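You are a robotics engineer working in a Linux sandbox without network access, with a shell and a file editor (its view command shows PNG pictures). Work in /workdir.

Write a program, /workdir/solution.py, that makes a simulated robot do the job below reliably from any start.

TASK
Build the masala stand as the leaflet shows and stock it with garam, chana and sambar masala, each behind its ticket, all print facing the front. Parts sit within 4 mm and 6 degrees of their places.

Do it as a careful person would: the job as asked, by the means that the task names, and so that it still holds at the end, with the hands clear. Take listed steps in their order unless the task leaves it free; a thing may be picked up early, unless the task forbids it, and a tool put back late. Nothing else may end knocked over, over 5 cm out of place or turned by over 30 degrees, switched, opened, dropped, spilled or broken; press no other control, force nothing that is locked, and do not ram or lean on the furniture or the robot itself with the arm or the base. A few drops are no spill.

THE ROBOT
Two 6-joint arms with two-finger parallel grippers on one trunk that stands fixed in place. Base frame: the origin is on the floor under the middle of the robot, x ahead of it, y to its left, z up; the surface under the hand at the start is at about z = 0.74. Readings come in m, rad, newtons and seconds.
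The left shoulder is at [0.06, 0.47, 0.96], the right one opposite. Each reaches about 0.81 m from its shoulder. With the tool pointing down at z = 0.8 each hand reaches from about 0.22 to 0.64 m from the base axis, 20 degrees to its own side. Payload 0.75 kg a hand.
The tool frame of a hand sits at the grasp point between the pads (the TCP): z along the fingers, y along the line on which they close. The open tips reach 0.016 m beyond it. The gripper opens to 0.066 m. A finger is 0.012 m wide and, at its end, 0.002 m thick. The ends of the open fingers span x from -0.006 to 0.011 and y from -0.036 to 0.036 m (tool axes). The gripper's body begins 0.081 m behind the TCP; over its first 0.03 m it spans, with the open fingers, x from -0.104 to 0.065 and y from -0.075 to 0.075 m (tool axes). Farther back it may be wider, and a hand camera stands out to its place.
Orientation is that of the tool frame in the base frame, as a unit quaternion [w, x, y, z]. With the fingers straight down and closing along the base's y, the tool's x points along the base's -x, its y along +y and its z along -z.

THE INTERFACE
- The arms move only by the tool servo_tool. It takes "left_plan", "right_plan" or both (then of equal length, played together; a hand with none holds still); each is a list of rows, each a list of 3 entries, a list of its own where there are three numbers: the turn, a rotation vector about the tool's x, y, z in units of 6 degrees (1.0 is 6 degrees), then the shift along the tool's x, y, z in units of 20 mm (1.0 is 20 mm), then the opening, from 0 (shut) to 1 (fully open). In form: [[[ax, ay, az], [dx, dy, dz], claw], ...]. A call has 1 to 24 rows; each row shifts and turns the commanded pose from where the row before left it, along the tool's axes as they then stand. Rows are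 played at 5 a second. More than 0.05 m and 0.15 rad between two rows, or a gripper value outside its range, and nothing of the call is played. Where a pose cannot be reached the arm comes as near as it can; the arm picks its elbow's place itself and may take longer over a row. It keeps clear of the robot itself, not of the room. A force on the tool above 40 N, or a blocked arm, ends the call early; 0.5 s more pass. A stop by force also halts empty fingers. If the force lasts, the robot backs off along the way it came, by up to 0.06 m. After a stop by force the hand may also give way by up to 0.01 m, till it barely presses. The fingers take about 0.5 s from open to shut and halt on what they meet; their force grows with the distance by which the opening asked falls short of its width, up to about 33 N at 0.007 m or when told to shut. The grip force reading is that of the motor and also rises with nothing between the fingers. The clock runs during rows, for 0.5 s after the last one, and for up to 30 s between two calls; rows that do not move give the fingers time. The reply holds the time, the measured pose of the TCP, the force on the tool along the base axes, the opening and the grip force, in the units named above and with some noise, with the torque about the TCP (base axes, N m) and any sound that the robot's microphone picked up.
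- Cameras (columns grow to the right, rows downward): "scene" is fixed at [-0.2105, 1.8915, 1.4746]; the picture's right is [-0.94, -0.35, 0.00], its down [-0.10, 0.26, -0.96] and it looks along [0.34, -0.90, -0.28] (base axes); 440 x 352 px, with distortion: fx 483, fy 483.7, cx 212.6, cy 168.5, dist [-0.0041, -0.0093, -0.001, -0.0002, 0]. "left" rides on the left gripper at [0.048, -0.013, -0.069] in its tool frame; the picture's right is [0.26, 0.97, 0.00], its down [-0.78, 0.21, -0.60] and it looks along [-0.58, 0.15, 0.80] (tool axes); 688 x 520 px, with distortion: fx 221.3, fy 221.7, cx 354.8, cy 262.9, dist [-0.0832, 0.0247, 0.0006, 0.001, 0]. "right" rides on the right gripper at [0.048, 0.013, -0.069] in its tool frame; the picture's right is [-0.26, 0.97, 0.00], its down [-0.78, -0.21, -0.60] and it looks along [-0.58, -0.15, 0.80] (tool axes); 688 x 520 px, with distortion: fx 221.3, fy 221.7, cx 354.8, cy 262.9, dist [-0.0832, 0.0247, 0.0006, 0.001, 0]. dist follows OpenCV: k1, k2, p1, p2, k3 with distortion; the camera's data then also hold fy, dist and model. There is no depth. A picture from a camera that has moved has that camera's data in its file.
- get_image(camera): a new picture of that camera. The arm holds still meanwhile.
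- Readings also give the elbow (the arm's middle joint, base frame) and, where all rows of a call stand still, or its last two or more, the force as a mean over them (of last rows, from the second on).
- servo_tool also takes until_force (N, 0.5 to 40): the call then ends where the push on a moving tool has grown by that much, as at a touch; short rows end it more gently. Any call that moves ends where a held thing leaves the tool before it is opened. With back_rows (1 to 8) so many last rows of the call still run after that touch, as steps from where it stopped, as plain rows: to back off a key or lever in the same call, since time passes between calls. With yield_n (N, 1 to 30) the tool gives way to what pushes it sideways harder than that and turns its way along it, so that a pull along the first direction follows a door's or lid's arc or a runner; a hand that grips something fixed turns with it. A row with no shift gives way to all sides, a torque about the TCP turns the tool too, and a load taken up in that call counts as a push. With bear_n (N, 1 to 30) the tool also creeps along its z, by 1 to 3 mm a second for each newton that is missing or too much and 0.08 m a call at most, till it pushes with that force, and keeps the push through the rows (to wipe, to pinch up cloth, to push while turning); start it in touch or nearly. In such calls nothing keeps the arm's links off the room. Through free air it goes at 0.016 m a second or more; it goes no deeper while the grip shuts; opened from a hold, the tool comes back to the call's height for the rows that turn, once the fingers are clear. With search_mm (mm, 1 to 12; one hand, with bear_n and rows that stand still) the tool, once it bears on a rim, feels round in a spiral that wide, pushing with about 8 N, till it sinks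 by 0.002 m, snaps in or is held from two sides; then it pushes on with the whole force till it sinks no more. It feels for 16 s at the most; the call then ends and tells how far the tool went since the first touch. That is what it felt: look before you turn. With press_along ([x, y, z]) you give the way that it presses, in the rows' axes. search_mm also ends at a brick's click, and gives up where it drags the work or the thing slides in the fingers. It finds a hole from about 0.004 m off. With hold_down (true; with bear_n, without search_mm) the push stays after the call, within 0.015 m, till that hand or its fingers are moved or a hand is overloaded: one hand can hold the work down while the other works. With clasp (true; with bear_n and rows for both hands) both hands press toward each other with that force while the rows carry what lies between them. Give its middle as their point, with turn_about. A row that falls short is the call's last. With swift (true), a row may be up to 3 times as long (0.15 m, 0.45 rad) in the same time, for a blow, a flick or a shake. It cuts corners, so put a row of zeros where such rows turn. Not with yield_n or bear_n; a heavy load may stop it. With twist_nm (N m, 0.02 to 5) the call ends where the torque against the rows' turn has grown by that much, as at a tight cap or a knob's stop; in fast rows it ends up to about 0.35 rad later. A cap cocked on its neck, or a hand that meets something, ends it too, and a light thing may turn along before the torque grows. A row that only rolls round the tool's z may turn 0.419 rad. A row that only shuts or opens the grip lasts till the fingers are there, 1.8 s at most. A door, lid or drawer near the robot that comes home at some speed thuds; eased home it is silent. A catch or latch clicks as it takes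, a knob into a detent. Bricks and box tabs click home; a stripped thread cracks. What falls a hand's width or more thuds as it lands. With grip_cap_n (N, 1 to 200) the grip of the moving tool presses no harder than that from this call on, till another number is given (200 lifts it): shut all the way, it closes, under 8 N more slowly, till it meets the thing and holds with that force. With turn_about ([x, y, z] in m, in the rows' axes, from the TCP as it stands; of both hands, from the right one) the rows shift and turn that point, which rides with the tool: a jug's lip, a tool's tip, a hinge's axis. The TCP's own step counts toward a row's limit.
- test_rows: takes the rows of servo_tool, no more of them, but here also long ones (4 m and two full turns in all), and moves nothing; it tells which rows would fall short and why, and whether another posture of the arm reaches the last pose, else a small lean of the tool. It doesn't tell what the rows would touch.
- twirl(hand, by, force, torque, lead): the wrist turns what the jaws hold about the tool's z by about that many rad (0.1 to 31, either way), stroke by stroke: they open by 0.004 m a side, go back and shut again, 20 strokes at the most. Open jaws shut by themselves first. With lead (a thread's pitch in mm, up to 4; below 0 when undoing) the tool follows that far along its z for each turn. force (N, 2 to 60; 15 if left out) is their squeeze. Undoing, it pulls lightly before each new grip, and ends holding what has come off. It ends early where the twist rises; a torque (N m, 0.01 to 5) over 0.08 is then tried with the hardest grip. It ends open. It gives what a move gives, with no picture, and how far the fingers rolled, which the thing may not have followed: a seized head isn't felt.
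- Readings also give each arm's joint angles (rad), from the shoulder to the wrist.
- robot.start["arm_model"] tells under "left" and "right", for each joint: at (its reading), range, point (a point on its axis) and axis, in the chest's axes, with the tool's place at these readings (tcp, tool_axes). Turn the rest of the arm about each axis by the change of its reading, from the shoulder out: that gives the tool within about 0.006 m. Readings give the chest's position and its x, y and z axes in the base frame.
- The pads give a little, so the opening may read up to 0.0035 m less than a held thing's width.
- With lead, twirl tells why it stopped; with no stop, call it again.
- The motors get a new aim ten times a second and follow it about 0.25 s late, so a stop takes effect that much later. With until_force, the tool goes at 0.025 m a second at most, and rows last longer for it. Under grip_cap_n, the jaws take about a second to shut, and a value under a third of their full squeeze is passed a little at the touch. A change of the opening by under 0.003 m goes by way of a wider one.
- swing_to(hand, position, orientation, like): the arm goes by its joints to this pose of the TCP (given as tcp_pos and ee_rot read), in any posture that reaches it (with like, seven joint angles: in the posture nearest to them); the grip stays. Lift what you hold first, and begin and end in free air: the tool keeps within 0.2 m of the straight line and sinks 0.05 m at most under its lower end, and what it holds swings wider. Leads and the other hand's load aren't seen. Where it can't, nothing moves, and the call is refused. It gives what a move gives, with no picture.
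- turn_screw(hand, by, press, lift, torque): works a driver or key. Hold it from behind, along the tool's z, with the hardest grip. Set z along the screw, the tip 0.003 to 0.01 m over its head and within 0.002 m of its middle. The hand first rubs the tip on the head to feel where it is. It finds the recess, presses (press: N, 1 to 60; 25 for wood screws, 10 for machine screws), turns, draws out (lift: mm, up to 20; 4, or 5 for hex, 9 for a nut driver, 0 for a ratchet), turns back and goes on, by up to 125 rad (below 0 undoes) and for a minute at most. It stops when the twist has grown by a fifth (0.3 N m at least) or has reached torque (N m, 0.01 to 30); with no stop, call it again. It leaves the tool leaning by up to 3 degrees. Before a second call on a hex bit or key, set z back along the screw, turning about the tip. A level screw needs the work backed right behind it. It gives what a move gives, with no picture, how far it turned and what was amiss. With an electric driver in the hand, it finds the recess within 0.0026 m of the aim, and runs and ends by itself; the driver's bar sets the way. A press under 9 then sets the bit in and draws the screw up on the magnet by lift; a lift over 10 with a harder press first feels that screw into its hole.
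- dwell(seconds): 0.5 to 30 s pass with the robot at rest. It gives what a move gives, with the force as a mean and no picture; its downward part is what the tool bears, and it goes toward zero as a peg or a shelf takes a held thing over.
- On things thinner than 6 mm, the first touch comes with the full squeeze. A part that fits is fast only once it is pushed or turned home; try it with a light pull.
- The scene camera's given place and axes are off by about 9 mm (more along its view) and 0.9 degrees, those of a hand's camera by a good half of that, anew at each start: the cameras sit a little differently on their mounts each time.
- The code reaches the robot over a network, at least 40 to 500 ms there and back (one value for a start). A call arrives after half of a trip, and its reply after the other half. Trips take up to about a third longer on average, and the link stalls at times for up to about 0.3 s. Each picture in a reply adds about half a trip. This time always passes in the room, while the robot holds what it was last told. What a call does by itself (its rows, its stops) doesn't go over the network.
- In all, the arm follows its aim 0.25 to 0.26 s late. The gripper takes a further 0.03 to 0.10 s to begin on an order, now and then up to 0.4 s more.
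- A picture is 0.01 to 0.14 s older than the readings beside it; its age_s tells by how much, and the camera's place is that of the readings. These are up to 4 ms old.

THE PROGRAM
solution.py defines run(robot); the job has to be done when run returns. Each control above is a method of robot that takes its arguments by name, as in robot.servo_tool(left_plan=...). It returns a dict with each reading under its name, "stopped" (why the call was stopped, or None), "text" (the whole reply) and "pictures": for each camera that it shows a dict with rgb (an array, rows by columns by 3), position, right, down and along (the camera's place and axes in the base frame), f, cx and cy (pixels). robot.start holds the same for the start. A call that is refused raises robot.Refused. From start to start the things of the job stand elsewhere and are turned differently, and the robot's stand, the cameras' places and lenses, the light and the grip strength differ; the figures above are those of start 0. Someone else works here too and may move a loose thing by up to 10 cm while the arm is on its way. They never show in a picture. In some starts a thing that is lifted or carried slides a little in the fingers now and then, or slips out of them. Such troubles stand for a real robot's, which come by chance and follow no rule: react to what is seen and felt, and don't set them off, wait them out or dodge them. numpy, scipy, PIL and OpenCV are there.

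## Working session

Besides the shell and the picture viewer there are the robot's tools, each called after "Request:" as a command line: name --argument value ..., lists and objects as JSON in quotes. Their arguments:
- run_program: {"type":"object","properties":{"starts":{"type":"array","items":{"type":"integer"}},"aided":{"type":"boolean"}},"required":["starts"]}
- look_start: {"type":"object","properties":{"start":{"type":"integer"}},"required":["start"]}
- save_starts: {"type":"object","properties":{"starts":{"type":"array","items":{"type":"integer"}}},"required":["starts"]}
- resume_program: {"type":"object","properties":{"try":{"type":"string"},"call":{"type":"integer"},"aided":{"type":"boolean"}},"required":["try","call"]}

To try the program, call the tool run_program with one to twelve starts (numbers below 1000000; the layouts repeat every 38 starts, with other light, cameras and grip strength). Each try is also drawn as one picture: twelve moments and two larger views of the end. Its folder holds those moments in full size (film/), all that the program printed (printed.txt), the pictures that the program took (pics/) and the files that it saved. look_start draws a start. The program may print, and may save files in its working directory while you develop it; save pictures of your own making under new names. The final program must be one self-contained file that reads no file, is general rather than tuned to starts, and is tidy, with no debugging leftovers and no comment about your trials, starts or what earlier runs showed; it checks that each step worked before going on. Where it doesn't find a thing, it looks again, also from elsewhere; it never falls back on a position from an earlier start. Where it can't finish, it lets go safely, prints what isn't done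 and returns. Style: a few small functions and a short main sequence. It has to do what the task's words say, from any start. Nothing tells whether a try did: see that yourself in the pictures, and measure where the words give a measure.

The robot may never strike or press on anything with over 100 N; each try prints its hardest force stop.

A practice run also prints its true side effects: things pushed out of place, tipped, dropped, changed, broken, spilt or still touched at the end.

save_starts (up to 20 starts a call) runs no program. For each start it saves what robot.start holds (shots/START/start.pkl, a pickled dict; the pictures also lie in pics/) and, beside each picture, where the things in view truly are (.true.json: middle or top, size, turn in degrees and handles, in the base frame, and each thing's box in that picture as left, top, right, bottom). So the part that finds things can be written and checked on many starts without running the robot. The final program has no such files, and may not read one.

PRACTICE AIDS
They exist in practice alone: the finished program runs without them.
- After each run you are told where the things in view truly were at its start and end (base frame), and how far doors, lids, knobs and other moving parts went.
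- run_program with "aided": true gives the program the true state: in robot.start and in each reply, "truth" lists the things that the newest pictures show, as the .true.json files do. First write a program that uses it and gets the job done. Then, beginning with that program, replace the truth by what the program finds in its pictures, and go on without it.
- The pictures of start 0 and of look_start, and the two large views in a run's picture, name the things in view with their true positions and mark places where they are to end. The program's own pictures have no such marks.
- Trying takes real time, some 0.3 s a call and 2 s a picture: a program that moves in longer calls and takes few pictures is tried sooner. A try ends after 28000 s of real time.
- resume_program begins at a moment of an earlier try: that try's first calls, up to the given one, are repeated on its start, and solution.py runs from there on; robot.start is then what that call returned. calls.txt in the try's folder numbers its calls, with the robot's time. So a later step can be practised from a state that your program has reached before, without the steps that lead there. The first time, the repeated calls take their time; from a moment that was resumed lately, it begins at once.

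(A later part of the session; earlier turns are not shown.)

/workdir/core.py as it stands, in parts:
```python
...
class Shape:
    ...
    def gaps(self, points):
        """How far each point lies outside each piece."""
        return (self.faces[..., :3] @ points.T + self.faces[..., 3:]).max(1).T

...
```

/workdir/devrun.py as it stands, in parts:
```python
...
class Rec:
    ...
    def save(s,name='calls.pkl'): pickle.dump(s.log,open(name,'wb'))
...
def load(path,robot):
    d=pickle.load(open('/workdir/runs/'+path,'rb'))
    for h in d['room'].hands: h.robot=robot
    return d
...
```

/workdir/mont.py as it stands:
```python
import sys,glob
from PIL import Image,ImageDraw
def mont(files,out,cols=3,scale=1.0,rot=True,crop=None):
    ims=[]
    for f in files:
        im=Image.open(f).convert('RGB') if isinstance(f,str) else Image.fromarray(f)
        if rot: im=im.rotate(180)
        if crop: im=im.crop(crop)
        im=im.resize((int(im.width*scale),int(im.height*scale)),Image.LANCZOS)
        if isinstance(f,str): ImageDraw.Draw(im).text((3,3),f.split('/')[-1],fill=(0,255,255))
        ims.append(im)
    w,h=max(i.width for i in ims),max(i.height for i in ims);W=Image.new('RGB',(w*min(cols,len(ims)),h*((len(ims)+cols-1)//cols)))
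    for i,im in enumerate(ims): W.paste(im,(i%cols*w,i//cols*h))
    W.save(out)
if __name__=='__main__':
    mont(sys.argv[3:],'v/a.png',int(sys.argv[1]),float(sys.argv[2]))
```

Request:
run_program --starts '[78,112,96,89,77,106]' --aided true

```text
start 78: the program ran to its end; ended at 3344 s after 1384 calls; force stops 0; side effects: none; picture: runs/030_start78/film.png
truly, at the start (base frame, m): stepped stand base middle [0.561, 0.142, 0.78], turned -91.0 degrees; lane divider middle [0.627, -0.068, 0.802], turned -90.0 degrees; lane divider middle [0.627, -0.104, 0.802], turned -90.0 degrees; lane divider middle [0.627, -0.14, 0.802], turned -90.0 degrees; lane divider middle [0.626, -0.176, 0.802], turned -90.0 degrees; header post middle [0.567, -0.262, 0.838], turned -98.0 degrees; header post middle [0.617, -0.269, 0.838], turned -98.0 degrees; header sign middle [0.401, 0.133, 0.775], turned -87.0 degrees; ticket rail middle [0.329, 0.102, 0.75], turned -87.0 degrees; price ticket middle [0.442, -0.104, 0.767], turned -85.0 degrees; price ticket middle [0.482, -0.1, 0.767], turned -85.0 degrees; price ticket middle [0.402, -0.107, 0.767], turned -85.0 degrees; organic chana masala box middle [0.359, 0.356, 0.795], turned -84.0 degrees; organic garam masala box middle [0.343, 0.443, 0.795], turned 169.0 degrees; organic sambar masala box middle [0.402, 0.53, 0.795], turned -80.0 degrees; organic garam masala box middle [0.48, 0.621, 0.795], turned 161.0 degrees
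truly, at the end (base frame, m): stepped stand base middle [0.421, 0.185, 0.78], turned -103.0 degrees; lane divider middle [0.454, 0.319, 0.808], turned -103.0 degrees; lane divider middle [0.433, 0.229, 0.808], turned -103.0 degrees; lane divider middle [0.391, 0.05, 0.808], turned -103.0 degrees; header post middle [0.496, 0.049, 0.862], turned -103.0 degrees; header sign middle [0.523, 0.162, 0.97], turned -103.0 degrees; ticket rail middle [0.317, 0.209, 0.766], turned -103.0 degrees; price ticket middle [0.317, 0.208, 0.785], turned -103.0 degrees; price ticket middle [0.296, 0.118, 0.785], turned -104.0 degrees; organic chana masala box middle [0.425, 0.185, 0.842], turned -103.0 degrees; organic garam masala box middle [0.445, 0.273, 0.842], turned -103.0 degrees; organic sambar masala box middle [0.346, 0.107, 0.817], turned -104.0 degrees; organic garam masala box middle [0.388, 0.286, 0.817], turned -104.0 degrees; organic chana masala box middle [0.369, 0.197, 0.817], turned -103.0 degrees; organic sambar masala box middle [0.406, 0.094, 0.842], turned -103.0 degrees; organic chana masala box middle [0.481, 0.171, 0.867], turned -103.0 degrees

start 112: the program ran to its end; ended at 595 s after 256 calls; force stops 0; side effects: none; picture: runs/030_start112/film.png
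truly, at the start (base frame, m): stepped stand base middle [0.559, -0.1, 0.78], turned -89.0 degrees; lane divider middle [0.611, -0.32, 0.802], turned -88.0 degrees; lane divider middle [0.612, -0.356, 0.802], turned -88.0 degrees; lane divider middle [0.613, -0.392, 0.802], turned -88.0 degrees; lane divider middle [0.615, -0.428, 0.802], turned -88.0 degrees; header post middle [0.677, -0.548, 0.838], turned -91.0 degrees; header post middle [0.727, -0.548, 0.838], turned -91.0 degrees; header sign middle [0.396, -0.15, 0.775], turned -91.0 degrees; ticket rail middle [0.335, -0.133, 0.75], turned -93.0 degrees; price ticket middle [0.408, -0.414, 0.767], turned -61.0 degrees; price ticket middle [0.443, -0.394, 0.767], turned -61.0 degrees; price ticket middle [0.374, -0.434, 0.767], turned -61.0 degrees; organic chana masala box middle [0.476, 0.348, 0.795], turned 7.0 degrees; organic garam masala box middle [0.342, 0.296, 0.795], turned 143.0 degrees; organic sambar masala box middle [0.433, 0.266, 0.795], turned -99.0 degrees; organic garam masala box middle [0.525, 0.159, 0.795], turned -103.0 degrees
truly, at the end (base frame, m): stepped stand base middle [0.392, -0.065, 0.78], turned -93.0 degrees; lane divider middle [0.611, -0.32, 0.802], turned -88.0 degrees; lane divider middle [0.612, -0.356, 0.802], turned -88.0 degrees; lane divider middle [0.613, -0.392, 0.802], turned -88.0 degrees; lane divider middle [0.615, -0.428, 0.802], turned -88.0 degrees; header post middle [0.677, -0.548, 0.838], turned -91.0 degrees; header post middle [0.727, -0.548, 0.838], turned -91.0 degrees; header sign middle [0.51, -0.67, 0.775], turned 179.0 degrees; ticket rail middle [0.45, -0.521, 0.75], turned -165.0 degrees; price ticket middle [0.408, -0.414, 0.767],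 turned -61.0 degrees; price ticket middle [0.443, -0.394, 0.767], turned -61.0 degrees; price ticket middle [0.374, -0.434, 0.767], turned -61.0 degrees; organic chana masala box middle [0.476, 0.348, 0.795], turned 7.0 degrees; organic garam masala box middle [0.342, 0.296, 0.795], turned 143.0 degrees; organic sambar masala box middle [0.433, 0.266, 0.795], turned -99.0 degrees; organic garam masala box middle [0.525, 0.159, 0.795], turned -103.0 degrees

start 96: the program ran to its end; ended at 2266 s after 943 calls; force stops 3, the hardest at 45 N; side effects: none; picture: runs/030_start96/film.png
truly, at the start (base frame, m): stepped stand base middle [0.722, -0.238, 0.78], turned -179.0 degrees; lane divider middle [0.572, -0.428, 0.802], turned -88.0 degrees; lane divider middle [0.573, -0.464, 0.802], turned -88.0 degrees; lane divider middle [0.574, -0.5, 0.802], turned -88.0 degrees; lane divider middle [0.575, -0.536, 0.802], turned -88.0 degrees; header post middle [0.508, -0.639, 0.838], turned -51.0 degrees; header post middle [0.547, -0.607, 0.838], turned -51.0 degrees; header sign middle [0.416, -0.165, 0.775], turned 65.0 degrees; ticket rail middle [0.305, -0.169, 0.75], turned 92.0 degrees; price ticket middle [0.377, -0.408, 0.767], turned -68.0 degrees; price ticket middle [0.414, -0.393, 0.767], turned -68.0 degrees; price ticket middle [0.34, -0.423, 0.767], turned -68.0 degrees; organic chana masala box middle [0.348, 0.096, 0.795], turned 50.0 degrees; organic garam masala box middle [0.358, 0.242, 0.795], turned -112.0 degrees; organic sambar masala box middle [0.507, 0.072, 0.795], turned 166.0 degrees; organic garam masala box middle [0.467, 0.165, 0.795], turned -169.0 degrees
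truly, at the end (base frame, m): stepped stand base middle [0.475, -0.213, 0.78], turned 160.0 degrees; lane divider middle [0.517, -0.23, 0.808], turned 160.0 degrees; lane divider middle [0.604, -0.261, 0.808], turned 160.0 degrees; lane divider middle [0.43, -0.199, 0.808], turned 160.0 degrees; lane divider middle [0.343, -0.168, 0.808], turned 161.0 degrees; header post middle [0.508, -0.639, 0.838], turned -51.0 degrees; header post middle [0.547, -0.607, 0.838], turned -51.0 degrees; header sign middle [0.506, -0.75, 0.775], turned -180.0 degrees; ticket rail middle [0.511, -0.112, 0.766], turned 160.0 degrees; price ticket middle [0.597, -0.143, 0.785], turned 160.0 degrees; price ticket middle [0.511, -0.112, 0.785], turned 160.0 degrees; price ticket middle [0.425, -0.08, 0.785], turned 160.0 degrees; organic chana masala box middle [0.494, -0.16, 0.817], turned 160.0 degrees; organic garam masala box middle [0.579, -0.193, 0.817], turned 161.0 degrees; organic sambar masala box middle [0.386, -0.172, 0.855], turned 103.0 degrees; organic garam masala box middle [0.56, -0.247, 0.842], turned 160.0 degrees

start 89: the program ran to its end; ended at 1070 s after 380 calls; force stops 0; side effects: none; picture: runs/030_start89/film.png
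truly, at the start (base frame, m): stepped stand base middle [0.507, 0.022, 0.78], turned -88.0 degrees; lane divider middle [0.525, -0.179, 0.802], turned -91.0 degrees; lane divider middle [0.524, -0.215, 0.802], turned -91.0 degrees; lane divider middle [0.523, -0.251, 0.802], turned -91.0 degrees; lane divider middle [0.522, -0.287, 0.802], turned -91.0 degrees; header post middle [0.603, -0.375, 0.838], turned -87.0 degrees; header post middle [0.653, -0.372, 0.838], turned -87.0 degrees; header sign middle [0.348, 0.05, 0.775], turned -90.0 degrees; ticket rail middle [0.292, 0.023, 0.75], turned -89.0 degrees; price ticket middle [0.339, -0.242, 0.767], turned -88.0 degrees; price ticket middle [0.379, -0.241, 0.767], turned -88.0 degrees; price ticket middle [0.299, -0.244, 0.767], turned -88.0 degrees; organic chana masala box middle [0.3, 0.323, 0.795], turned 129.0 degrees; organic garam masala box middle [0.428, 0.559, 0.795], turned 60.0 degrees; organic sambar masala box middle [0.342, 0.451, 0.795], turned -77.0 degrees; organic garam masala box middle [0.453, 0.266, 0.795], turned -84.0 degrees
truly, at the end (base frame, m): stepped stand base middle [0.363, 0.039, 0.78], turned -85.0 degrees; lane divider middle [0.535, -0.183, 0.802], turned -88.0 degrees; lane divider middle [0.536, -0.219, 0.802], turned -88.0 degrees; lane divider middle [0.537, -0.255, 0.802], turned -88.0 degrees; lane divider middle [0.546, -0.277, 0.81], turned -88.0 degrees; header post middle [0.603, -0.375, 0.838], turned -87.0 degrees; header post middle [0.653, -0.372, 0.838], turned -87.0 degrees; header sign middle [0.543, 0.53, 0.775], turned 30.0 degrees; ticket rail middle [0.681, -0.514, 0.75], turned 180.0 degrees; price ticket middle [0.339, -0.242, 0.767], turned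 -88.0 degrees; price ticket middle [0.379, -0.241, 0.767], turned -88.0 degrees; price ticket middle [0.299, -0.244, 0.767], turned -88.0 degrees; organic chana masala box middle [0.3, 0.323, 0.795], turned 129.0 degrees; organic garam masala box middle [0.428, 0.559, 0.795], turned 60.0 degrees; organic sambar masala box middle [0.342, 0.451, 0.795], turned -77.0 degrees; organic garam masala box middle [0.453, 0.266, 0.795], turned -84.0 degrees

start 77: the program ran to its end; ended at 3031 s after 1461 calls; force stops 5, the hardest at 40 N; side effects: none; picture: runs/030_start77/film.png
truly, at the start (base frame, m): stepped stand base middle [0.584, 0.058, 0.78], turned -88.0 degrees; lane divider middle [0.681, -0.158, 0.802], turned -101.0 degrees; lane divider middle [0.674, -0.194, 0.802], turned -101.0 degrees; lane divider middle [0.667, -0.229, 0.802], turned -101.0 degrees; lane divider middle [0.661, -0.264, 0.802], turned -101.0 degrees; header post middle [0.484, -0.376, 0.838], turned -102.0 degrees; header post middle [0.533, -0.387, 0.838], turned -102.0 degrees; header sign middle [0.414, 0.001, 0.775], turned -93.0 degrees; ticket rail middle [0.322, 0.088, 0.75], turned -90.0 degrees; price ticket middle [0.391, -0.263, 0.767], turned -76.0 degrees; price ticket middle [0.429, -0.253, 0.767], turned -76.0 degrees; price ticket middle [0.352, -0.273, 0.767], turned -76.0 degrees; organic chana masala box middle [0.352, 0.328, 0.795], turned -88.0 degrees; organic garam masala box middle [0.328, 0.465, 0.795], turned -128.0 degrees; organic sambar masala box middle [0.426, 0.404, 0.795], turned -86.0 degrees; organic garam masala box middle [0.488, 0.296, 0.795], turned -78.0 degrees
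truly, at the end (base frame, m): stepped stand base middle [0.443, 0.055, 0.78], turned -75.0 degrees; lane divider middle [0.41, 0.189, 0.808], turned -75.0 degrees; lane divider middle [0.48, -0.077, 0.808], turned -75.0 degrees; lane divider middle [0.433, 0.1, 0.808], turned -75.0 degrees; lane divider middle [0.456, 0.011, 0.808], turned -75.0 degrees; header post middle [0.485, -0.376, 0.838], turned -103.0 degrees; header post middle [0.533, -0.387, 0.838], turned -103.0 degrees; header sign middle [0.465, 0.592, 0.775], turned -15.0 degrees; ticket rail middle [0.34, 0.028, 0.766], turned -75.0 degrees; price ticket middle [0.458, -0.472, 0.767], turned -151.0 degrees; price ticket middle [0.521, -0.531, 0.742], turned -149.0 degrees; price ticket middle [0.364, -0.061, 0.785], turned -75.0 degrees; organic chana masala box middle [0.352, 0.328, 0.795], turned -88.0 degrees; organic garam masala box middle [0.328, 0.465, 0.795], turned -128.0 degrees; organic sambar masala box middle [0.426, 0.404, 0.795], turned -86.0 degrees; organic garam masala box middle [0.488, 0.296, 0.795], turned -78.0 degrees

start 106: the program ran to its end; ended at 1678 s after 673 calls; force stops 0; side effects: ms ticket holder is still touched; ms ticket1 is still touched; picture: runs/030_start106/film.png
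truly, at the start (base frame, m): stepped stand base middle [0.543, -0.049, 0.78], turned -90.0 degrees; lane divider middle [0.556, -0.276, 0.802], turned -99.0 degrees; lane divider middle [0.55, -0.312, 0.802], turned -99.0 degrees; lane divider middle [0.544, -0.347, 0.802], turned -99.0 degrees; lane divider middle [0.539, -0.383, 0.802], turned -99.0 degrees; header post middle [0.565, -0.507, 0.838], turned -62.0 degrees; header post middle [0.609, -0.483, 0.838], turned -62.0 degrees; header sign middle [0.383, -0.037, 0.775], turned -88.0 degrees; ticket rail middle [0.274, -0.025, 0.75], turned -88.0 degrees; price ticket middle [0.32, -0.272, 0.767], turned -82.0 degrees; price ticket middle [0.359, -0.267, 0.767], turned -82.0 degrees; price ticket middle [0.28, -0.278, 0.767], turned -82.0 degrees; organic chana masala box middle [0.299, 0.191, 0.795], turned 79.0 degrees; organic garam masala box middle [0.345, 0.285, 0.795], turned 175.0 degrees; organic sambar masala box middle [0.373, 0.402, 0.795], turned 1.0 degrees; organic garam masala box middle [0.433, 0.201, 0.795], turned -94.0 degrees
truly, at the end (base frame, m): stepped stand base middle [0.372, -0.041, 0.78], turned -99.0 degrees; lane divider middle [0.381, 0.004, 0.808], turned -99.0 degrees; lane divider middle [0.352, -0.177, 0.808], turned -99.0 degrees; lane divider middle [0.367, -0.086, 0.808], turned -99.0 degrees; lane divider middle [0.395, 0.095, 0.808], turned -99.0 degrees; header post middle [0.565, -0.507, 0.838], turned -62.0 degrees; header post middle [0.609, -0.483, 0.838], turned -62.0 degrees; header sign middle [0.565, -0.613, 0.775], turned -179.0 degrees; ticket rail middle [0.267, -0.024, 0.766], turned -99.0 degrees; price ticket middle [0.281, 0.067, 0.785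], turned -99.0 degrees; price ticket middle [0.271, -0.024, 0.811], turned -92.0 degrees; price ticket middle [0.193, -0.019, 0.821], turned -92.0 degrees; organic chana masala box middle [0.299, 0.191, 0.795], turned 79.0 degrees; organic garam masala box middle [0.345, 0.285, 0.795], turned 175.0 degrees; organic sambar masala box middle [0.373, 0.402, 0.795], turned 1.0 degrees; organic garam masala box middle [0.433, 0.201, 0.795], turned -94.0 degrees
```

```bash
cd /workdir; cat t31_all.txt | cut -c1-170 | grep -c . ; grep -E "TROUBLE|noway|Trace" t31_all.txt | cut -c1-200 | head; for s in 112 89 106; do echo "=== $s"; grep -E "TROUBLE|!!|====|stretch|pull |Trace|DONE|slid|reloc|left |hooked|swung|Stopped|not clear|in the way|Error" runs/030_start$s/printed.txt | cut -c1-130 | sed 's/TRUE.*//' | head -50; done
```

```text
38
36 0.701 r r 0.577 l 0.567 [gather] (inf) [TROUBLE no way is found to bring the sambar] (inf) [TROUBLE no way is found to bring the sambar] (inf) [TROUBLE no way is found to bring the sambar] (inf) [T
=== 112
 69 stretch 0.702
 69 pull right (-22, -83, 30, 14, 0) to [0.407, -0.095, -1.47] 0.577 ['sign', 'rail']
169 relocated base True -6.7 -0.7 0.0 | 0.0 0.0 -0.6 
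169 stretch 0.582
169 pull right (150.7, 2, 55, 18.6, 90) to [0.391, -0.061, -1.571] 0.566 ['chana']
252 relocated base True -0.8 0.6 0.0 | 0.0 0.0 -0.2 
252 stretch 0.566
252 TROUBLE no way is found to bring the sambar || 
252 TROUBLE no way is found to bring the sambar || 
252 TROUBLE no way is found to bring the sambar || 
252 TROUBLE no way is found to bring the sambar || 
252 TROUBLE no way is found to bring the sambar || 
252 TROUBLE no way is found to bring the sambar || 
252 TROUBLE no way is found to bring the sambar || 
252 TROUBLE no way is found to bring the sambar || 
252 TROUBLE no way is found to bring the sambar || 
252 TROUBLE no way is found to bring the sambar || 
252 TROUBLE no way is found to bring the sambar || 
252 TROUBLE no way is found to bring the sambar || 
252 TROUBLE no way is found to bring the sambar || 
252 TROUBLE no way is found to bring the sambar || 
252 TROUBLE no way is found to bring the sambar || 
252 TROUBLE no way is found to bring the sambar || 
252 TROUBLE no way is found to bring the sambar || 
252 TROUBLE no way is found to bring the sambar || 
252 TROUBLE no way is found to bring the sambar || 
252 TROUBLE no way is found to bring the sambar || 
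252 TROUBLE no way is found to bring the sambar || 
252 TROUBLE no way is found to bring the sambar || 
252 TROUBLE no way is found to bring the sambar || 
252 TROUBLE no way is found to bring the sambar || 
252 TROUBLE no way is found to bring the sambar || 
252 TROUBLE no way is found to bring the sambar || 
252 TROUBLE no way is found to bring the sambar || 
252 TROUBLE no way is found to bring the sambar || 
252 TROUBLE no way is found to bring the sambar || 
252 TROUBLE no way is found to bring the sambar || 
Stopped because no way is found to bring the sambar. Not in place: divider, divider, divider, divider, rail, garam ticket, chana t
DONE
=== 89
 65 stretch 0.674
 65 pull left (-22, -83, 30, 14, 0) to [0.369, 0.038, -1.5] 0.554 ['sign', 'rail']
164 relocated base True -1.9 -1.5 -0.0 | 0.0 0.0 0.0 
164 stretch 0.548
164 ==== divider [46.  2.] t=557
175 !! stopped in row 7 (right hand): the held thing left the tool; the commanded pose is now the measured one []
175 TROUBLE the divider slipped out of the fingers || stopped in row 7 (right hand): the held thing left the tool; the commanded p
204 relocated divider rack True 0.6 -1.1 -0.0 | 0.0 0.0 0.2 
211 TROUBLE the divider rack has shifted || 
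216 TROUBLE the divider rack is not where it was || 
241 relocated divider rack False -0.0 0.0 0.0 | 0.0 0.0 0.0 
241 TROUBLE the divider rack is not to be seen || 
268 relocated divider rack False -0.0 0.0 0.0 | 0.0 0.0 0.0 
268 TROUBLE the divider rack is not to be seen || 
268 TROUBLE the divider rack is not to be seen || 
295 relocated divider rack False -0.0 0.0 0.0 | 0.0 0.0 0.0 
295 TROUBLE the divider rack is not to be seen || 
322 relocated divider rack False -0.0 0.0 0.0 | 0.0 0.0 0.0 
322 TROUBLE the divider rack is not to be seen || 
349 relocated divider rack False -0.0 0.0 0.0 | 0.0 0.0 0.0 
349 TROUBLE the divider rack is not to be seen || 
376 relocated divider rack False -0.0 0.0 0.0 | 0.0 0.0 0.0 
376 TROUBLE the divider rack is not to be seen || 
Stopped because the divider rack is not to be seen. Not in place: divider, divider, divider, divider, rail, garam ticket, chana ti
DONE
=== 106
 98 TROUBLE not found on the table: other || 
198 TROUBLE not found on the table: other || 
264 stretch 0.691
264 pull right (22, -24.5, 55, 13, 0) to [0.378, -0.047, -1.684] 0.551 ['sign', 'rail']
366 relocated base True -2.4 -2.2 0.0 | 0.0 0.0 0.0 
366 stretch 0.550
366 ==== divider [-46.   2.] t=1293
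402 left 0.84 -0.2 0.2 -0.0 | -0.0 0.0 -0.1   
402 ==== divider [46.  2.] t=1421
437 left 0.91 -0.2 0.6 -0.0 | -0.0 0.0 -0.1   
437 ==== divider [-138.    2.] t=1531
491 left 0.71 -2.3 -0.4 0.0 | 0.0 0.0 0.1   
491 ==== divider [138.   2.] t=1718
526 left 0.89 -0.4 0.4 0.0 | -0.0 -0.0 0.0   
526 ==== rail [   0. -106.] t=1837
558 left 0.87 -0.1 -0.5 0.0 | -0.0 0.0 -0.2   
558 ==== garam ticket [ -92. -106.] t=1954
587 left 0.77 -0.3 0.2 -0.0 | -0.0 -0.0 -0.1   
587 ==== chana ticket [   0. -106.] t=2062
622 TROUBLE the chana ticket does not go in || 
645 TROUBLE the chana ticket does not go in || 
649 slid chana ticket 0.62 -0.5 -0.3 -0.0 | 0.8 2.3 1.3
653 slid chana ticket 0.43 -0.2 -0.1 1.4 | 0.1 -0.9 0.2
669 TROUBLE the chana ticket does not go in || 
669 TROUBLE no way is found to bring the chana ticket || 
669 TROUBLE no way is found to bring the chana ticket || 
669 TROUBLE no way is found to bring the chana ticket || 
669 ==== chana ticket [   0. -106.] t=2547
669 TROUBLE no way is found to bring the chana ticket || 
669 TROUBLE no way is found to bring the chana ticket || 
669 TROUBLE no way is found to bring the chana ticket || 
669 TROUBLE no way is found to bring the chana ticket || 
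669 TROUBLE no way is found to bring the chana ticket || 
669 TROUBLE no way is found to bring the chana ticket || 
669 ==== chana ticket [   0. -106.] t=2550
669 TROUBLE no way is found to bring the chana ticket || 
669 TROUBLE no way is found to bring the chana ticket || 
669 TROUBLE no way is found to bring the chana ticket || 
669 TROUBLE no way is found to bring the chana ticket || 
669 TROUBLE no way is found to bring the chana ticket || 
669 TROUBLE no way is found to bring the chana ticket || 
669 ==== chana ticket [   0. -106.] t=2553
669 TROUBLE no way is found to bring the chana ticket || 
669 TROUBLE no way is found to bring the chana ticket || 
669 TROUBLE no way is found to bring the chana ticket || 
669 TROUBLE no way is found to bring the chana ticket || 
669 TROUBLE no way is found to bring the chana ticket || 
669 TROUBLE no way is found to bring the chana ticket || 
669 ==== chana ticket [   0. -106.] t=2557
669 TROUBLE no way is found to bring the chana ticket || 
```

```bash
cd /workdir; cat > dig.sh <<'E'
#!/bin/sh
# digest of a run's log: sh dig.sh RUN [from] [to]
grep -E "TROUBLE|!!|====|stretch|pull |Trace|DONE|slid|reloc|left |hooked|swung|Stopped|not clear|in the way|Error|plan .*(!|[lr][lr])|gather|fallen" runs/$1/printed.txt | awk -v a=${2:-0} -v b=${3:-99999} '($1+0>=a && $1+0<=b) || $1+0==0' | sed 's/TRUE.*//; s/||.*//; s/stopped in row//; s/; the commanded.*//' | cut -c1-110 | awk '!s[$0]++' | awk '{ if ($2=="====") printf "\n%s %s %s %s %s %s", $1,$3,$4,$5,$6,$7; else if ($2=="left") printf " => %s %s(%s,%s,%s)", $1,$3,$4,$5,$6; else printf "\n    %s", $0 }'; echo
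E
for s in 78 96 77; do echo "=== $s"; sh dig.sh 030_start$s | head -70; done; ls -la --time-style=full-iso runs/030_start*/calls.pkl | cut -c30-
```

```text
=== 78

     69 stretch 0.686
     69 pull left (22, -24.5, 55, 13, 0) to [0.416, 0.184, -1.679] 0.556 ['sign', 'rail', 'chana']
    130 TROUBLE the base is not where it was 
    158 relocated base True -8.9 -55.3 -0.0 | -0.0 -0.0 -0.8 
    158 stretch 0.656
    158 pull left (70, -24.5, 55, 13, 0) to [0.411, 0.181, -1.686] 0.555 []
    220 relocated base True 1.0 -1.2 0.0 | 0.0 0.0 -0.0 
    220 stretch 0.584
    220 pull left (-85, 103, 80, 38, 0) to [0.422, 0.19, -1.803] 0.576 []
    283 relocated base True 1.5 0.0 0.0 | 0.0 0.0 0.1 
    283 stretch 0.574
283 divider [138. 2.] t=1073  => 316 0.89(0.7,-0.4,-0.0)
316 divider [46. 2.] t=1192 
    316 plan 7.4 divider rl (5,75,52,camdn) (62,97,0,camdn)
    328 plan 5.4 divider rl (6,76,52,camdn) (62,97,0,camdn) => 370 0.88(0.0,0.0,-0.0)
370 divider [-46. 2.] t=1383 
    370 plan 7.3 divider rl (5,75,52,camdn) (62,97,0,camdn)
    381 plan 5.2 divider rl (6,76,52,camdn) (62,97,0,camdn) => 424 0.94(0.1,-0.1,-0.0)
424 divider [-138. 2.] t=1576 
    424 plan 7.3 divider rl (-35,60,52,camdn) (35,86,0,camdn)
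    436 plan 4.8 divider rl (-34,61,52,camdn) (35,86,0,camdn)
    460 slid divider 0.92 1.9 -0.1 1.2 | 0.0 2.4 0.6 => 477 0.85(0.1,0.0,-0.0)
477 rail [ 0. -106.] t=1775
    477 plan 8.6 rail rl (45,16,45,camup) (0,16,20,camdn)
    488 plan 5.5 rail rl (44,15,45,camup) (0,16,20,camdn)
    504 plan 12.8 rail lrl (2,9,20,camdn) (45,16,60,camup) (0,16,10,camdn)
    522 plan 5.2 rail rl (45,15,60,camup) (0,16,10,camdn) => 556 0.90(-0.5,-0.1,0.0)
556 sambar ticket [ 92. -106.] => 587 0.71(1.1,0.6,-0.0)
587 chana ticket [ 0. -106.]
    587 plan 7.8 chana ticket rl (16,32,40,camup) (-16,32,28,camdn)
    599 plan 6.4 chana ticket rl (17,31,40,camup) (-16,32,28,camdn) => 632 0.82(0.1,0.2,-0.0)
632 garam ticket [ -92. -106.]
    632 plan 7.4 garam ticket rl (16,32,52,camup) (-16,32,20,camdn)
    642 plan 6.0 garam ticket rl (16,32,52,camup) (-16,32,20,camdn) => 678 0.90(-0.5,-0.2,-0.0)
678 sambar [ 92. -53.5] t=2502
    710 slid sambar 0.67 -2.2 -0.6 0.9 | 0.3 -2.7 -0.3
    717 TROUBLE the sambar does not go in 
    742 TROUBLE the sambar does not go in 
    767 TROUBLE the sambar does not go in 
    795 TROUBLE the sambar does not go in 
    823 TROUBLE the sambar does not go in 
823 sambar [ 92. -53.5] t=3378
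    851 TROUBLE the sambar does not go in 
    858 slid sambar 0.48 -0.2 0.1 -1.0 | 0.3 2.0 -0.2
    879 TROUBLE the sambar does not go in  => 906 0.77(0.4,-1.0,-0.0)
906 chana [ 0. -53.5] t=3847 => 942 0.81(-0.3,1.1,-0.0)
942 garam [-92. -53.5] t=3991  => 976 0.87(0.5,-0.7,-0.0)
976 sambar [92. 4.5] t=4129  => 1010 0.83(-0.6,2.2,0.0)
1010 chana [0. 4.5] t=4280  => 1042 0.89(-1.4,-0.2,-0.0)
1042 garam [-92. 4.5] t=4399  => 1072 0.84(0.1,-1.0,0.0)
1072 sambar [92. 62.] t=4518 
    1072 plan 11.6 sambar lrl (0,95,35,camdn) (-25,60,90,camup) (0,95,20,camdn)
    1081 plan 10.9 sambar lrl (-2,95,35,camdn) (-25,60,90,camup) (0,95,20,camdn)
    1100 plan 5.3 sambar rl (-22,65,89,camup) (0,95,20,camdn) => 1145 0.72(-0.0,0.6,-0.0)
1145 chana [ 0. 62.] t=4841
    1156 hooked -0.2 -1.1 0.6 | 0.1 -0.2 -0.2 l:w43.1 F-6,1,4
    1157 swung 2.8 -0.0 1.5 | 0.0 0.2 -0.1 l:w38.3 F5,-1,0
    1178 relocated chana True 13.8 16.6 -0.0 | -0.0 -0.0 29.2  => 1208 0.85(-0.2,0.3,0.0)
1208 garam [-92. 62.] t=5077 
    1208 plan 6.3 garam rl (-22,95,60,camup) (22,95,10,camdn)
    1219 plan 5.3 garam rl (-22,95,60,camup) (22,95,10,camdn) => 1263 0.75(2.1,0.3,-0.0)
1263 post [115. 105.] t=5339  => 1295 0.75(-0.2,-0.2,0.0)
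1295 post [-115. 105.] t=5483 
    1295 plan 6.1 post rl (0,140,75,camup) (0,172,28,camdn)
    1306 plan 4.8 post rl (1,141,75,camup) (0,172,28,camdn)
    1346 slid post 0.79 1.2 0.0 -10.1 | -0.2 4.0 -0.1 => 1350 0.71(-0.2,0.9,-0.0)
1350 sign [ 0. 105.] t=5721 => 1379 0.85(-1.4,-0.1,0.0)
    DONE
=== 96

     62 stretch 0.813
     62 pull right (150.7, 62, 80, 18.6, 90) to [0.474, -0.214, -3.469] 0.553 ['sign', 'rail']
    166 relocated base True 0.3 -0.5 0.0 | 0.0 0.0 -0.3 
    166 stretch 0.555
166 divider [-138. 2.] t=634  => 201 0.82(0.2,-0.5,0.0)
201 divider [-46. 2.] t=740  => 239 0.88(0.4,0.1,-0.0)
239 divider [46. 2.] t=862  => 279 0.90(0.1,0.1,-0.0)
279 divider [138. 2.] t=988  => 322 0.91(-1.3,-0.2,-0.0)
322 rail [ 0. -106.] t=1151 => 351 0.83(-0.0,0.5,-0.1)
351 garam ticket [ -92. -106.] => 384 0.83(0.5,0.5,-1.1)
384 chana ticket [ 0. -106.] => 411 0.64(0.5,-1.6,0.0)
411 sambar ticket [ 92. -106.] => 437 0.88(-0.7,1.1,-0.6)
437 garam [-92. -53.5] t=1570 
    437 plan 6.1 garam lr (-22,95,52,camup) (22,95,28,camdn)
    447 plan 5.2 garam lr (-21,94,52,camup) (22,95,28,camdn) => 491 0.74(-1.8,-0.1,-1.1)
491 chana [ 0. -53.5] t=1770 => 527 0.72(-0.9,-1.6,-0.0)
527 sambar [ 92. -53.5] t=1896 => 567 0.79(0.2,0.5,-0.3)
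567 garam [-92. 4.5] t=2043 
    567 plan 6.8 garam lr (-22,95,0,camup) (22,95,60,camup)
    577 plan 6.3 garam lr (-21,95,0,camup) (22,95,60,camup) => 619 0.78(-1.6,-0.3,-0.8)
619 chana [0. 4.5] t=2215 
    619 plan 6.1 chana lr (-22,95,60,camup) (22,95,28,camdn)
    630 plan 5.0 chana lr (-21,95,60,camup) (22,95,28,camdn) => 670 0.84(-0.2,-1.4,-0.0)
670 sambar [92. 4.5] t=2382 
    670 plan 6.6 sambar lr (22,95,28,camdn) (-22,95,28,camup)
    682 plan 5.9 sambar lr (22,95,28,camdn) (-22,95,28,camup)
    721 slid sambar 0.47 -13.8 -0.1 -13.2 | 0.1 -7.0 0.8
    728 slid sambar 0.53 -11.2 -0.1 6.3 | 0.0 -12.4 -0.7
    736 TROUBLE the sambar does not go in 
    755 slid sambar 0.37 1.8 -0.1 -1.6 | 0.2 8.8 0.6 => 763 0.20(-0.6,1.0,-0.0)
    763 TROUBLE the sambar does not sit in its place 
    770 TROUBLE the base is not where it was 
    798 relocated base True 0.9 1.1 -0.0 | 0.0 0.0 0.0 
    803 !!  7 (right hand): the force on the tool passed its limit at 40 N (the readings are from after the stop)
    805 !!  5 (right hand): the force on the tool passed its limit at 40 N (the readings are from after the stop)
    808 !!  1 (right hand): the force on the tool passed its limit at 45 N (the readings are from after the stop)
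    808 TROUBLE the fingers did not close on the sambar (opening 65 mm) 
    834 relocated base False 0.0 0.0 0.0 | -0.0 0.0 0.0 r:w0.0 F-3,-2,-0
    834 TROUBLE the base is not to be seen 
    861 relocated base False 0.0 0.0 0.0 | -0.0 0.0 0.0 r:w0.0 F-4,-2,-2
    861 TROUBLE the base is not to be seen 
    887 relocated base False 0.0 0.0 0.0 | -0.0 0.0 0.0 r:w0.0 F-4,-2,-2
    887 TROUBLE the base is not to be seen 
    913 relocated base False 0.0 0.0 0.0 | -0.0 0.0 0.0 r:w0.0 F-4,-3,-2
    913 TROUBLE the base is not to be seen 
    939 relocated base False 0.0 0.0 0.0 | -0.0 0.0 0.0 r:w0.0 F-3,-4,-1
    939 TROUBLE the base is not to be seen 
    Stopped because the base is not to be seen. Not in place: sambar, garam, chana, sambar, post, post, sign.
    DONE
=== 77

     65 stretch 0.721
     65 pull left (-22, -24.5, 55, 13, 0) to [0.416, 0.045, -1.427] 0.576 ['sign', 'rail']
    167 relocated base True -1.5 0.5 0.0 | 0.0 0.0 0.2 
    167 stretch 0.585
    167 pull right (150.7, 62, 80, 18.6, 90) to [0.414, 0.03, -1.392] 0.576 []
    231 relocated base True 1.0 -0.4 0.0 | 0.0 0.0 -0.1 
    231 stretch 0.575
231 divider [46. 2.] t=787 
    282 slid divider 0.88 0.5 0.1 -0.8 | -0.2 0.9 0.1
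    289 !!  3 (right hand): the force on the tool passed its limit at 40 N (the readings are from after the stop)
    295 TROUBLE the divider does not go in 
    295 plan 11.2 divider rlr (41,86,77,camup) (70,50,60,camup) (35,86,28,camdn)
    314 plan 4.9 divider lr (71,44,61,camup) (35,86,28,camdn)
    339 TROUBLE the base has shifted 
    346 slid divider 0.83 -7.0 0.3 -1.3 | -0.2 0.3 0.0 => 363 0.57(-0.3,0.8,-0.0)
363 divider [-46. 2.] t=1278 
    418 slid divider 0.91 0.2 0.1 -0.8 | -0.2 0.5 0.0
    423 !!  3 (right hand): the force on the tool passed its limit at 40 N (the readings are from after the stop)
    435 TROUBLE the divider does not go in 
    435 plan 12.2 divider rlr (43,87,77,camup) (70,50,52,camdn) (35,86,60,camdn)
    440 slid divider 0.56 10.4 -0.5 -0.1 | 0.3 -17.8 1.0
    454 plan 6.0 divider lr (68,39,52,camdn) (35,86,60,camdn)
    458 slid divider 0.74 -14.6 0.2 -18.7 | -0.1 16.4 -0.1
    480 TROUBLE the base is not where it was 
    484 !!  9 (left hand): the arm was blocked (hand on the other arm)
    484 TROUBLE the left hand was stopped:  9 (left hand): the arm was blocked (hand on the other arm) => 514 0.88(-0.8,-0.2,-0.0)
514 divider [138. 2.] t=1857 
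    552 slid divider 0.83 1.4 0.1 -1.1 | -0.6 3.9 0.2
    560 !!  2 (right hand): the force on the tool passed its limit at 40 N (the readings are from after the stop)
    563 !!  3 (right hand): the force on the tool passed its limit at 40 N (the readings are from after the stop)
    566 !!  3 (right hand): the force on the tool passed its limit at 40 N (the readings are from after the stop)
    569 TROUBLE the divider does not go in 
    569 plan 9.8 divider rlr (38,86,79,camup) (62,97,60,camup) (35,86,28,camdn)
    590 plan 5.0 divider lr (63,94,60,camup) (35,86,28,camdn)
    615 TROUBLE the base is not where it was 
    626 relocated base True 3.2 -2.4 0.0 | -0.0 0.0 0.5 r:w5.1 F-4,-4,0 => 648 0.83(0.4,0.8,-0.0)
648 divider [-138. 2.] t=2303 
    648 plan 7.3 divider rl (5,75,60,camdn) (62,97,0,camdn)
    660 plan 5.0 divider rl (5,72,60,camdn) (62,97,0,camdn) => 700 0.90(0.2,-0.4,-0.0)
700 rail [ 0. -106.] t=2461 => 728 0.82(-0.2,-0.2,0.0)
728 sambar ticket [ 92. -106.] => 758 0.70(-0.2,-0.0,-0.0)
758 chana ticket [ 0. -106.]
    796 TROUBLE the chana ticket does not go in 
    823 TROUBLE the chana ticket does not go in 
    834 slid chana ticket 0.70 -0.4 0.2 -1.7 | -0.2 -0.7 -0.1
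    850 TROUBLE the chana ticket does not go in 
    877 TROUBLE the chana ticket does not go in 
    904 TROUBLE the chana ticket does not go in 
904 chana ticket [ 0. -106.]
    931 TROUBLE the chana ticket does not go in 
    959 TROUBLE the chana ticket does not go in 
    986 TROUBLE the chana ticket does not go in 
    1013 TROUBLE the chana ticket does not go in 
    1040 TROUBLE the chana ticket does not go in 
1040 chana ticket [ 0. -106.]
    1067 TROUBLE the chana ticket does not go in 
    1094 TROUBLE the chana ticket does not go in 
    1122 TROUBLE the chana ticket does not go in 
    1149 TROUBLE the chana ticket does not go in 
    1176 TROUBLE the chana ticket does not go in 
1176 chana ticket [ 0. -106.]
    1203 TROUBLE the chana ticket does not go in 
    1230 TROUBLE the chana ticket does not go in 
    1257 TROUBLE the chana ticket does not go in 
    1284 TROUBLE the chana ticket does not go in 
    1311 TROUBLE the chana ticket does not go in 
1311 chana ticket [ 0. -106.]
    1338 TROUBLE the chana ticket does not go in 
    1365 TROUBLE the chana ticket does not go in 
273 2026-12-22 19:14:31.385895371 +0000 runs/030_start106/calls.pkl
275 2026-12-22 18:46:23.273824170 +0000 runs/030_start112/calls.pkl
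726 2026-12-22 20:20:21.769495216 +0000 runs/030_start77/calls.pkl
536 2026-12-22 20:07:25.145462460 +0000 runs/030_start78/calls.pkl
205 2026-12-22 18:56:19.349849311 +0000 runs/030_start89/calls.pkl
582 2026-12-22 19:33:36.977376915 +0000 runs/030_start96/calls.pkl
```

```bash
cd /workdir; awk '$1+0>=690 && $1+0<=742' runs/030_start78/printed.txt | sed 's/TRUE.*sambar/T/' | cut -c1-175 | grep -v "slid" | head -48; grep -E "^678 plan|^68. plan" runs/030_start78/printed.txt; python - <<'E'
import pickle,numpy as np
L=pickle.load(open('runs/030_start78/calls.pkl','rb'))
t=0;mv=0;n=0;last=0;gaps=[]
for nm,k,r in L[1:]:
    if nm=='servo_tool':
        rows=len(k.get('left_plan') or k.get('right_plan'));d=rows*.2+.5;mv+=d;gaps.append(r['time_s']-last-d);last=r['time_s']
    else: n+=1
g=np.array(gaps);print(len(L),'pics',n,'moving',mv,'other',g.sum(),'gaps>5s',g[g>5].sum(),(g>5).sum())
E
```

```text
692 witness 1.28
696 o121 l d1/6 r d2/3 base:0.94/429 samb*:0.60/155
696 place base 0.83 1.8 1.3 0.0 | -0.0 0.0 0.2 l:w36.5 F-3,5,-2
696 above -3.1 1.5 95.7 | 0.1 1.3 0.3 l:w36.5 F-3,5,-2
700 o122 l d2/7 r d1/6 base:0.92/386 samb*:0.74/163
700 hover -3.2 -0.3 72.6 | -0.6 1.2 0.3 l:w36.5 F0,-1,1  TRUE box(91,-52) foot 94 top 205 yaw -1 tilt 1
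701 down 1.2 1.0 63.4 | -0.2 0.1 0.1 b -1.6 -0.2 0.0  l:w36.4 F1,0,10
702 down 1.6 1.7 62.1 | 0.3 -0.2 -0.2 b -1.5 -0.2 0.0  l:w36.4 F-2,4,14
704 o123 l d2/7 r d1/6 base:0.92/386 samb*:0.65/191
704 stuck 0.3 -1.7 63.6 | -1.3 0.0 0.3 l:w36.4 F-2,4,14  TRUE box(95,-51) foot 82 top 197 yaw -1 tilt 4
705 sweep 2.9 0.1 62.8 | 0.6 -0.4 -0.3 b -1.5 -0.5 0.0  l:w36.4 F-7,4,6
707 o124 l d2/6 r d1/6 base:0.93/403 samb*:0.48/188
707 stuck 5.2 -2.5 63.5 | -0.9 -2.0 -0.4 l:w36.4 F-7,4,6  TRUE box(98,-50) foot 80 top 198 yaw -2 tilt 5
708 sweep 0.7 1.4 63.2 | 0.4 -0.3 -0.6 b 0.6 -1.3 0.0  l:w36.4 F-7,7,7
710 o125 l d2/5 r d1/7 base:0.91/400 samb*:0.46/186
710 stuck -0.9 -2.5 66.5 | -1.0 -1.6 -0.2 l:w36.4 F-7,7,7  TRUE box(95,-48) foot 80 top 199 yaw -3 tilt 6
711 sweep 0.7 2.4 67.7 | 0.4 -0.3 -0.5 b 0.6 -2.0 0.0  l:w36.4 F-6,8,8
713 o126 l d1/10 r d1/6 base:0.87/365 samb*:0.60/154
713 stuck -0.8 -1.8 70.4 | -1.6 -0.2 0.1 l:w36.4 F-6,8,8  TRUE box(98,-44) foot 82 top 201 yaw -4 tilt 7
714 sweep 1.0 2.4 70.0 | 0.4 -0.4 -0.3 b 0.6 -2.4 0.0  l:w36.4 F-7,8,8
716 o127 l d1/9 r d1/6 base:0.91/363 samb*:0.58/166
716 stuck -0.4 -2.2 69.9 | -2.8 -0.2 0.2 l:w36.4 F-7,8,8  TRUE box(101,-41) foot 81 top 203 yaw -4 tilt 9
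717 TROUBLE the sambar does not go in || 
717 plan 0.1 sambar l (6,89,10,camup)
718 witness 1.49
721 o128 l d1/6 r d1/6 base:0.84/320 samb*:0.41/193
721 place base 0.78 -0.7 -0.8 0.0 | 0.0 0.0 -0.1 l:w36.6 F4,-6,-1
721 above 4.6 -3.6 100.7 | -2.7 -2.1 -1.1 l:w36.6 F4,-6,-1
725 o129 l d1/6 r d1/9 base:0.93/331 samb*:0.48/207
725 hover -0.8 -4.5 73.2 | -2.8 0.4 -0.5 l:w36.6 F0,-1,1  TRUE box(99,-39) foot 85 top 204 yaw -4 tilt 13
726 down 0.8 -1.6 70.0 | -0.3 0.0 -0.8 b -0.4 -2.3 0.0  l:w36.6 F-8,7,17
727 down 1.5 0.6 69.6 | 0.4 -0.2 -0.9 b -0.4 -2.5 2.4  l:w36.6 F-9,7,19
729 o130 l d1/7 r d2/9 base:0.91/327 samb*:0.51/209
729 stuck 2.0 -4.2 70.6 | -2.5 -1.1 -1.3 l:w36.6 F-9,7,19  TRUE box(101,-36) foot 81 top 204 yaw -5 tilt 16
730 sweep 2.0 4.3 70.7 | 0.6 -0.8 -0.4 b 0.1 -4.1 2.4  l:w36.6 F-6,7,8
732 o131 l d1/7 r d1/9 base:0.90/318 samb*:0.47/216
732 stuck 1.7 3.6 70.2 | -0.6 -0.9 -1.1 l:w36.6 F-6,7,8  TRUE box(101,-30) foot 82 top 206 yaw -5 tilt 19
733 sweep 1.1 2.5 68.4 | 0.4 -0.6 -0.3 b 0.4 -2.8 2.4  l:w36.6 F-6,8,7
735 o132 l d1/7 r d1/9 base:0.86/316 samb:0.42/45 samb*:0.48/215
735 stuck 1.4 3.1 68.5 | 0.3 -0.7 -0.3 l:w36.6 F-6,8,7  TRUE box(102,-31) foot 81 top 205 yaw -5 tilt 21
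736 sweep 0.1 2.3 66.9 | 0.7 -0.6 -0.2 b 0.7 -1.8 2.4  l:w36.6 F-7,8,8
738 o133 l d1/9 r d2/9 base:0.87/326 samb*:0.50/212
738 stuck 1.6 3.5 67.0 | 1.1 -1.4 -0.3 l:w36.6 F-7,8,8  TRUE box(101,-32) foot 80 top 205 yaw -5 tilt 21
739 sweep -1.8 0.0 65.4 | 0.8 -0.4 -0.4 b 1.0 -0.5 2.4  l:w36.6 F-8,9,8
741 o134 l d1/9 r d2/8 base:0.85/335 samb*:0.50/210
741 stuck -0.7 0.8 65.3 | 0.7 -0.7 0.1 l:w36.6 F-8,9,8  TRUE box(98,-35) foot 78 top 203 yaw -6 tilt 21
742 TROUBLE the sambar does not go in || 
742 plan 0.1 sambar l (3,89,19,camup)
678 plan 0.2 sambar l (0,95,0,camdn)
687 plan 0.1 sambar l (0,95,0,camup)
1385 pics 432 moving 2429.999999999994 other 912.9999999999998 gaps>5s 64.8000000000002 6
```

```bash
cd /workdir; R=runs/030_start78; python mont.py 3 0.75 $R/o122l.jpg $R/o126l.jpg $R/o132l.jpg $R/o122r.jpg $R/o126r.jpg $R/o132r.jpg
```

```text
(no output)
```

View /workdir/v/a.png

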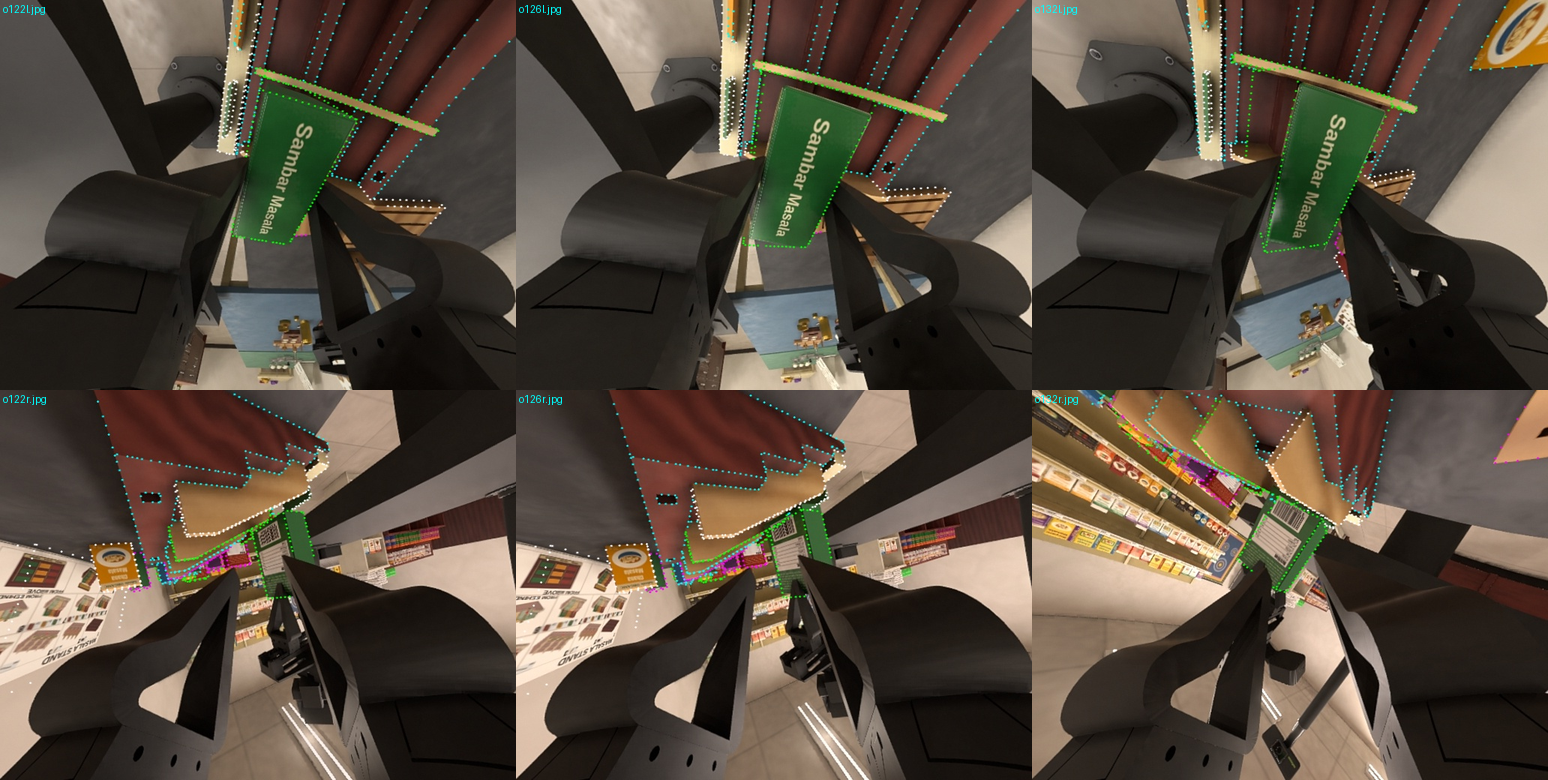

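```bash
cd /workdir; R=runs/030_start78; grep -E "^(68[0-9]|69[0-9]) " $R/printed.txt | cut -c1-130; python - <<'E'
from PIL import Image
R='runs/030_start78/'
ims=[Image.open(R+f).crop(c).resize((520,560),Image.LANCZOS) for f,c in(('o120l.jpg',(260,80,520,360)),('o121l.jpg',(260,80,520,360)),('o132l.jpg',(240,70,500,350)),('o121r.jpg',(300,130,456,298)),('o122r.jpg',(300,130,456,298)),('o132r.jpg',(250,120,406,288)))]
W=Image.new('RGB',(1560,1120))
for i,im in enumerate(ims): W.paste(im,(i%3*520,i//3*560))
W.save('v/a.png')
E
```

```text
681 o119 l d1/2 base:0.68/86
681 place sambar 0.79 0.4 -0.3 0.0 | 0.0 0.0 0.2 
685 o120 l d1/6 base:0.59/34
685 place sambar 0.76 -0.1 0.8 -0.0 | 0.0 -0.0 -0.3 
685 at grasp -0.8 -0.0 -1.5 | 0.4 0.1 0.1 
687 plan 0.1 sambar l (0,95,0,camup)
692 witness 1.28
696 o121 l d1/6 r d2/3 base:0.94/429 samb*:0.60/155
696 place base 0.83 1.8 1.3 0.0 | -0.0 0.0 0.2 l:w36.5 F-3,5,-2
696 above -3.1 1.5 95.7 | 0.1 1.3 0.3 l:w36.5 F-3,5,-2
```

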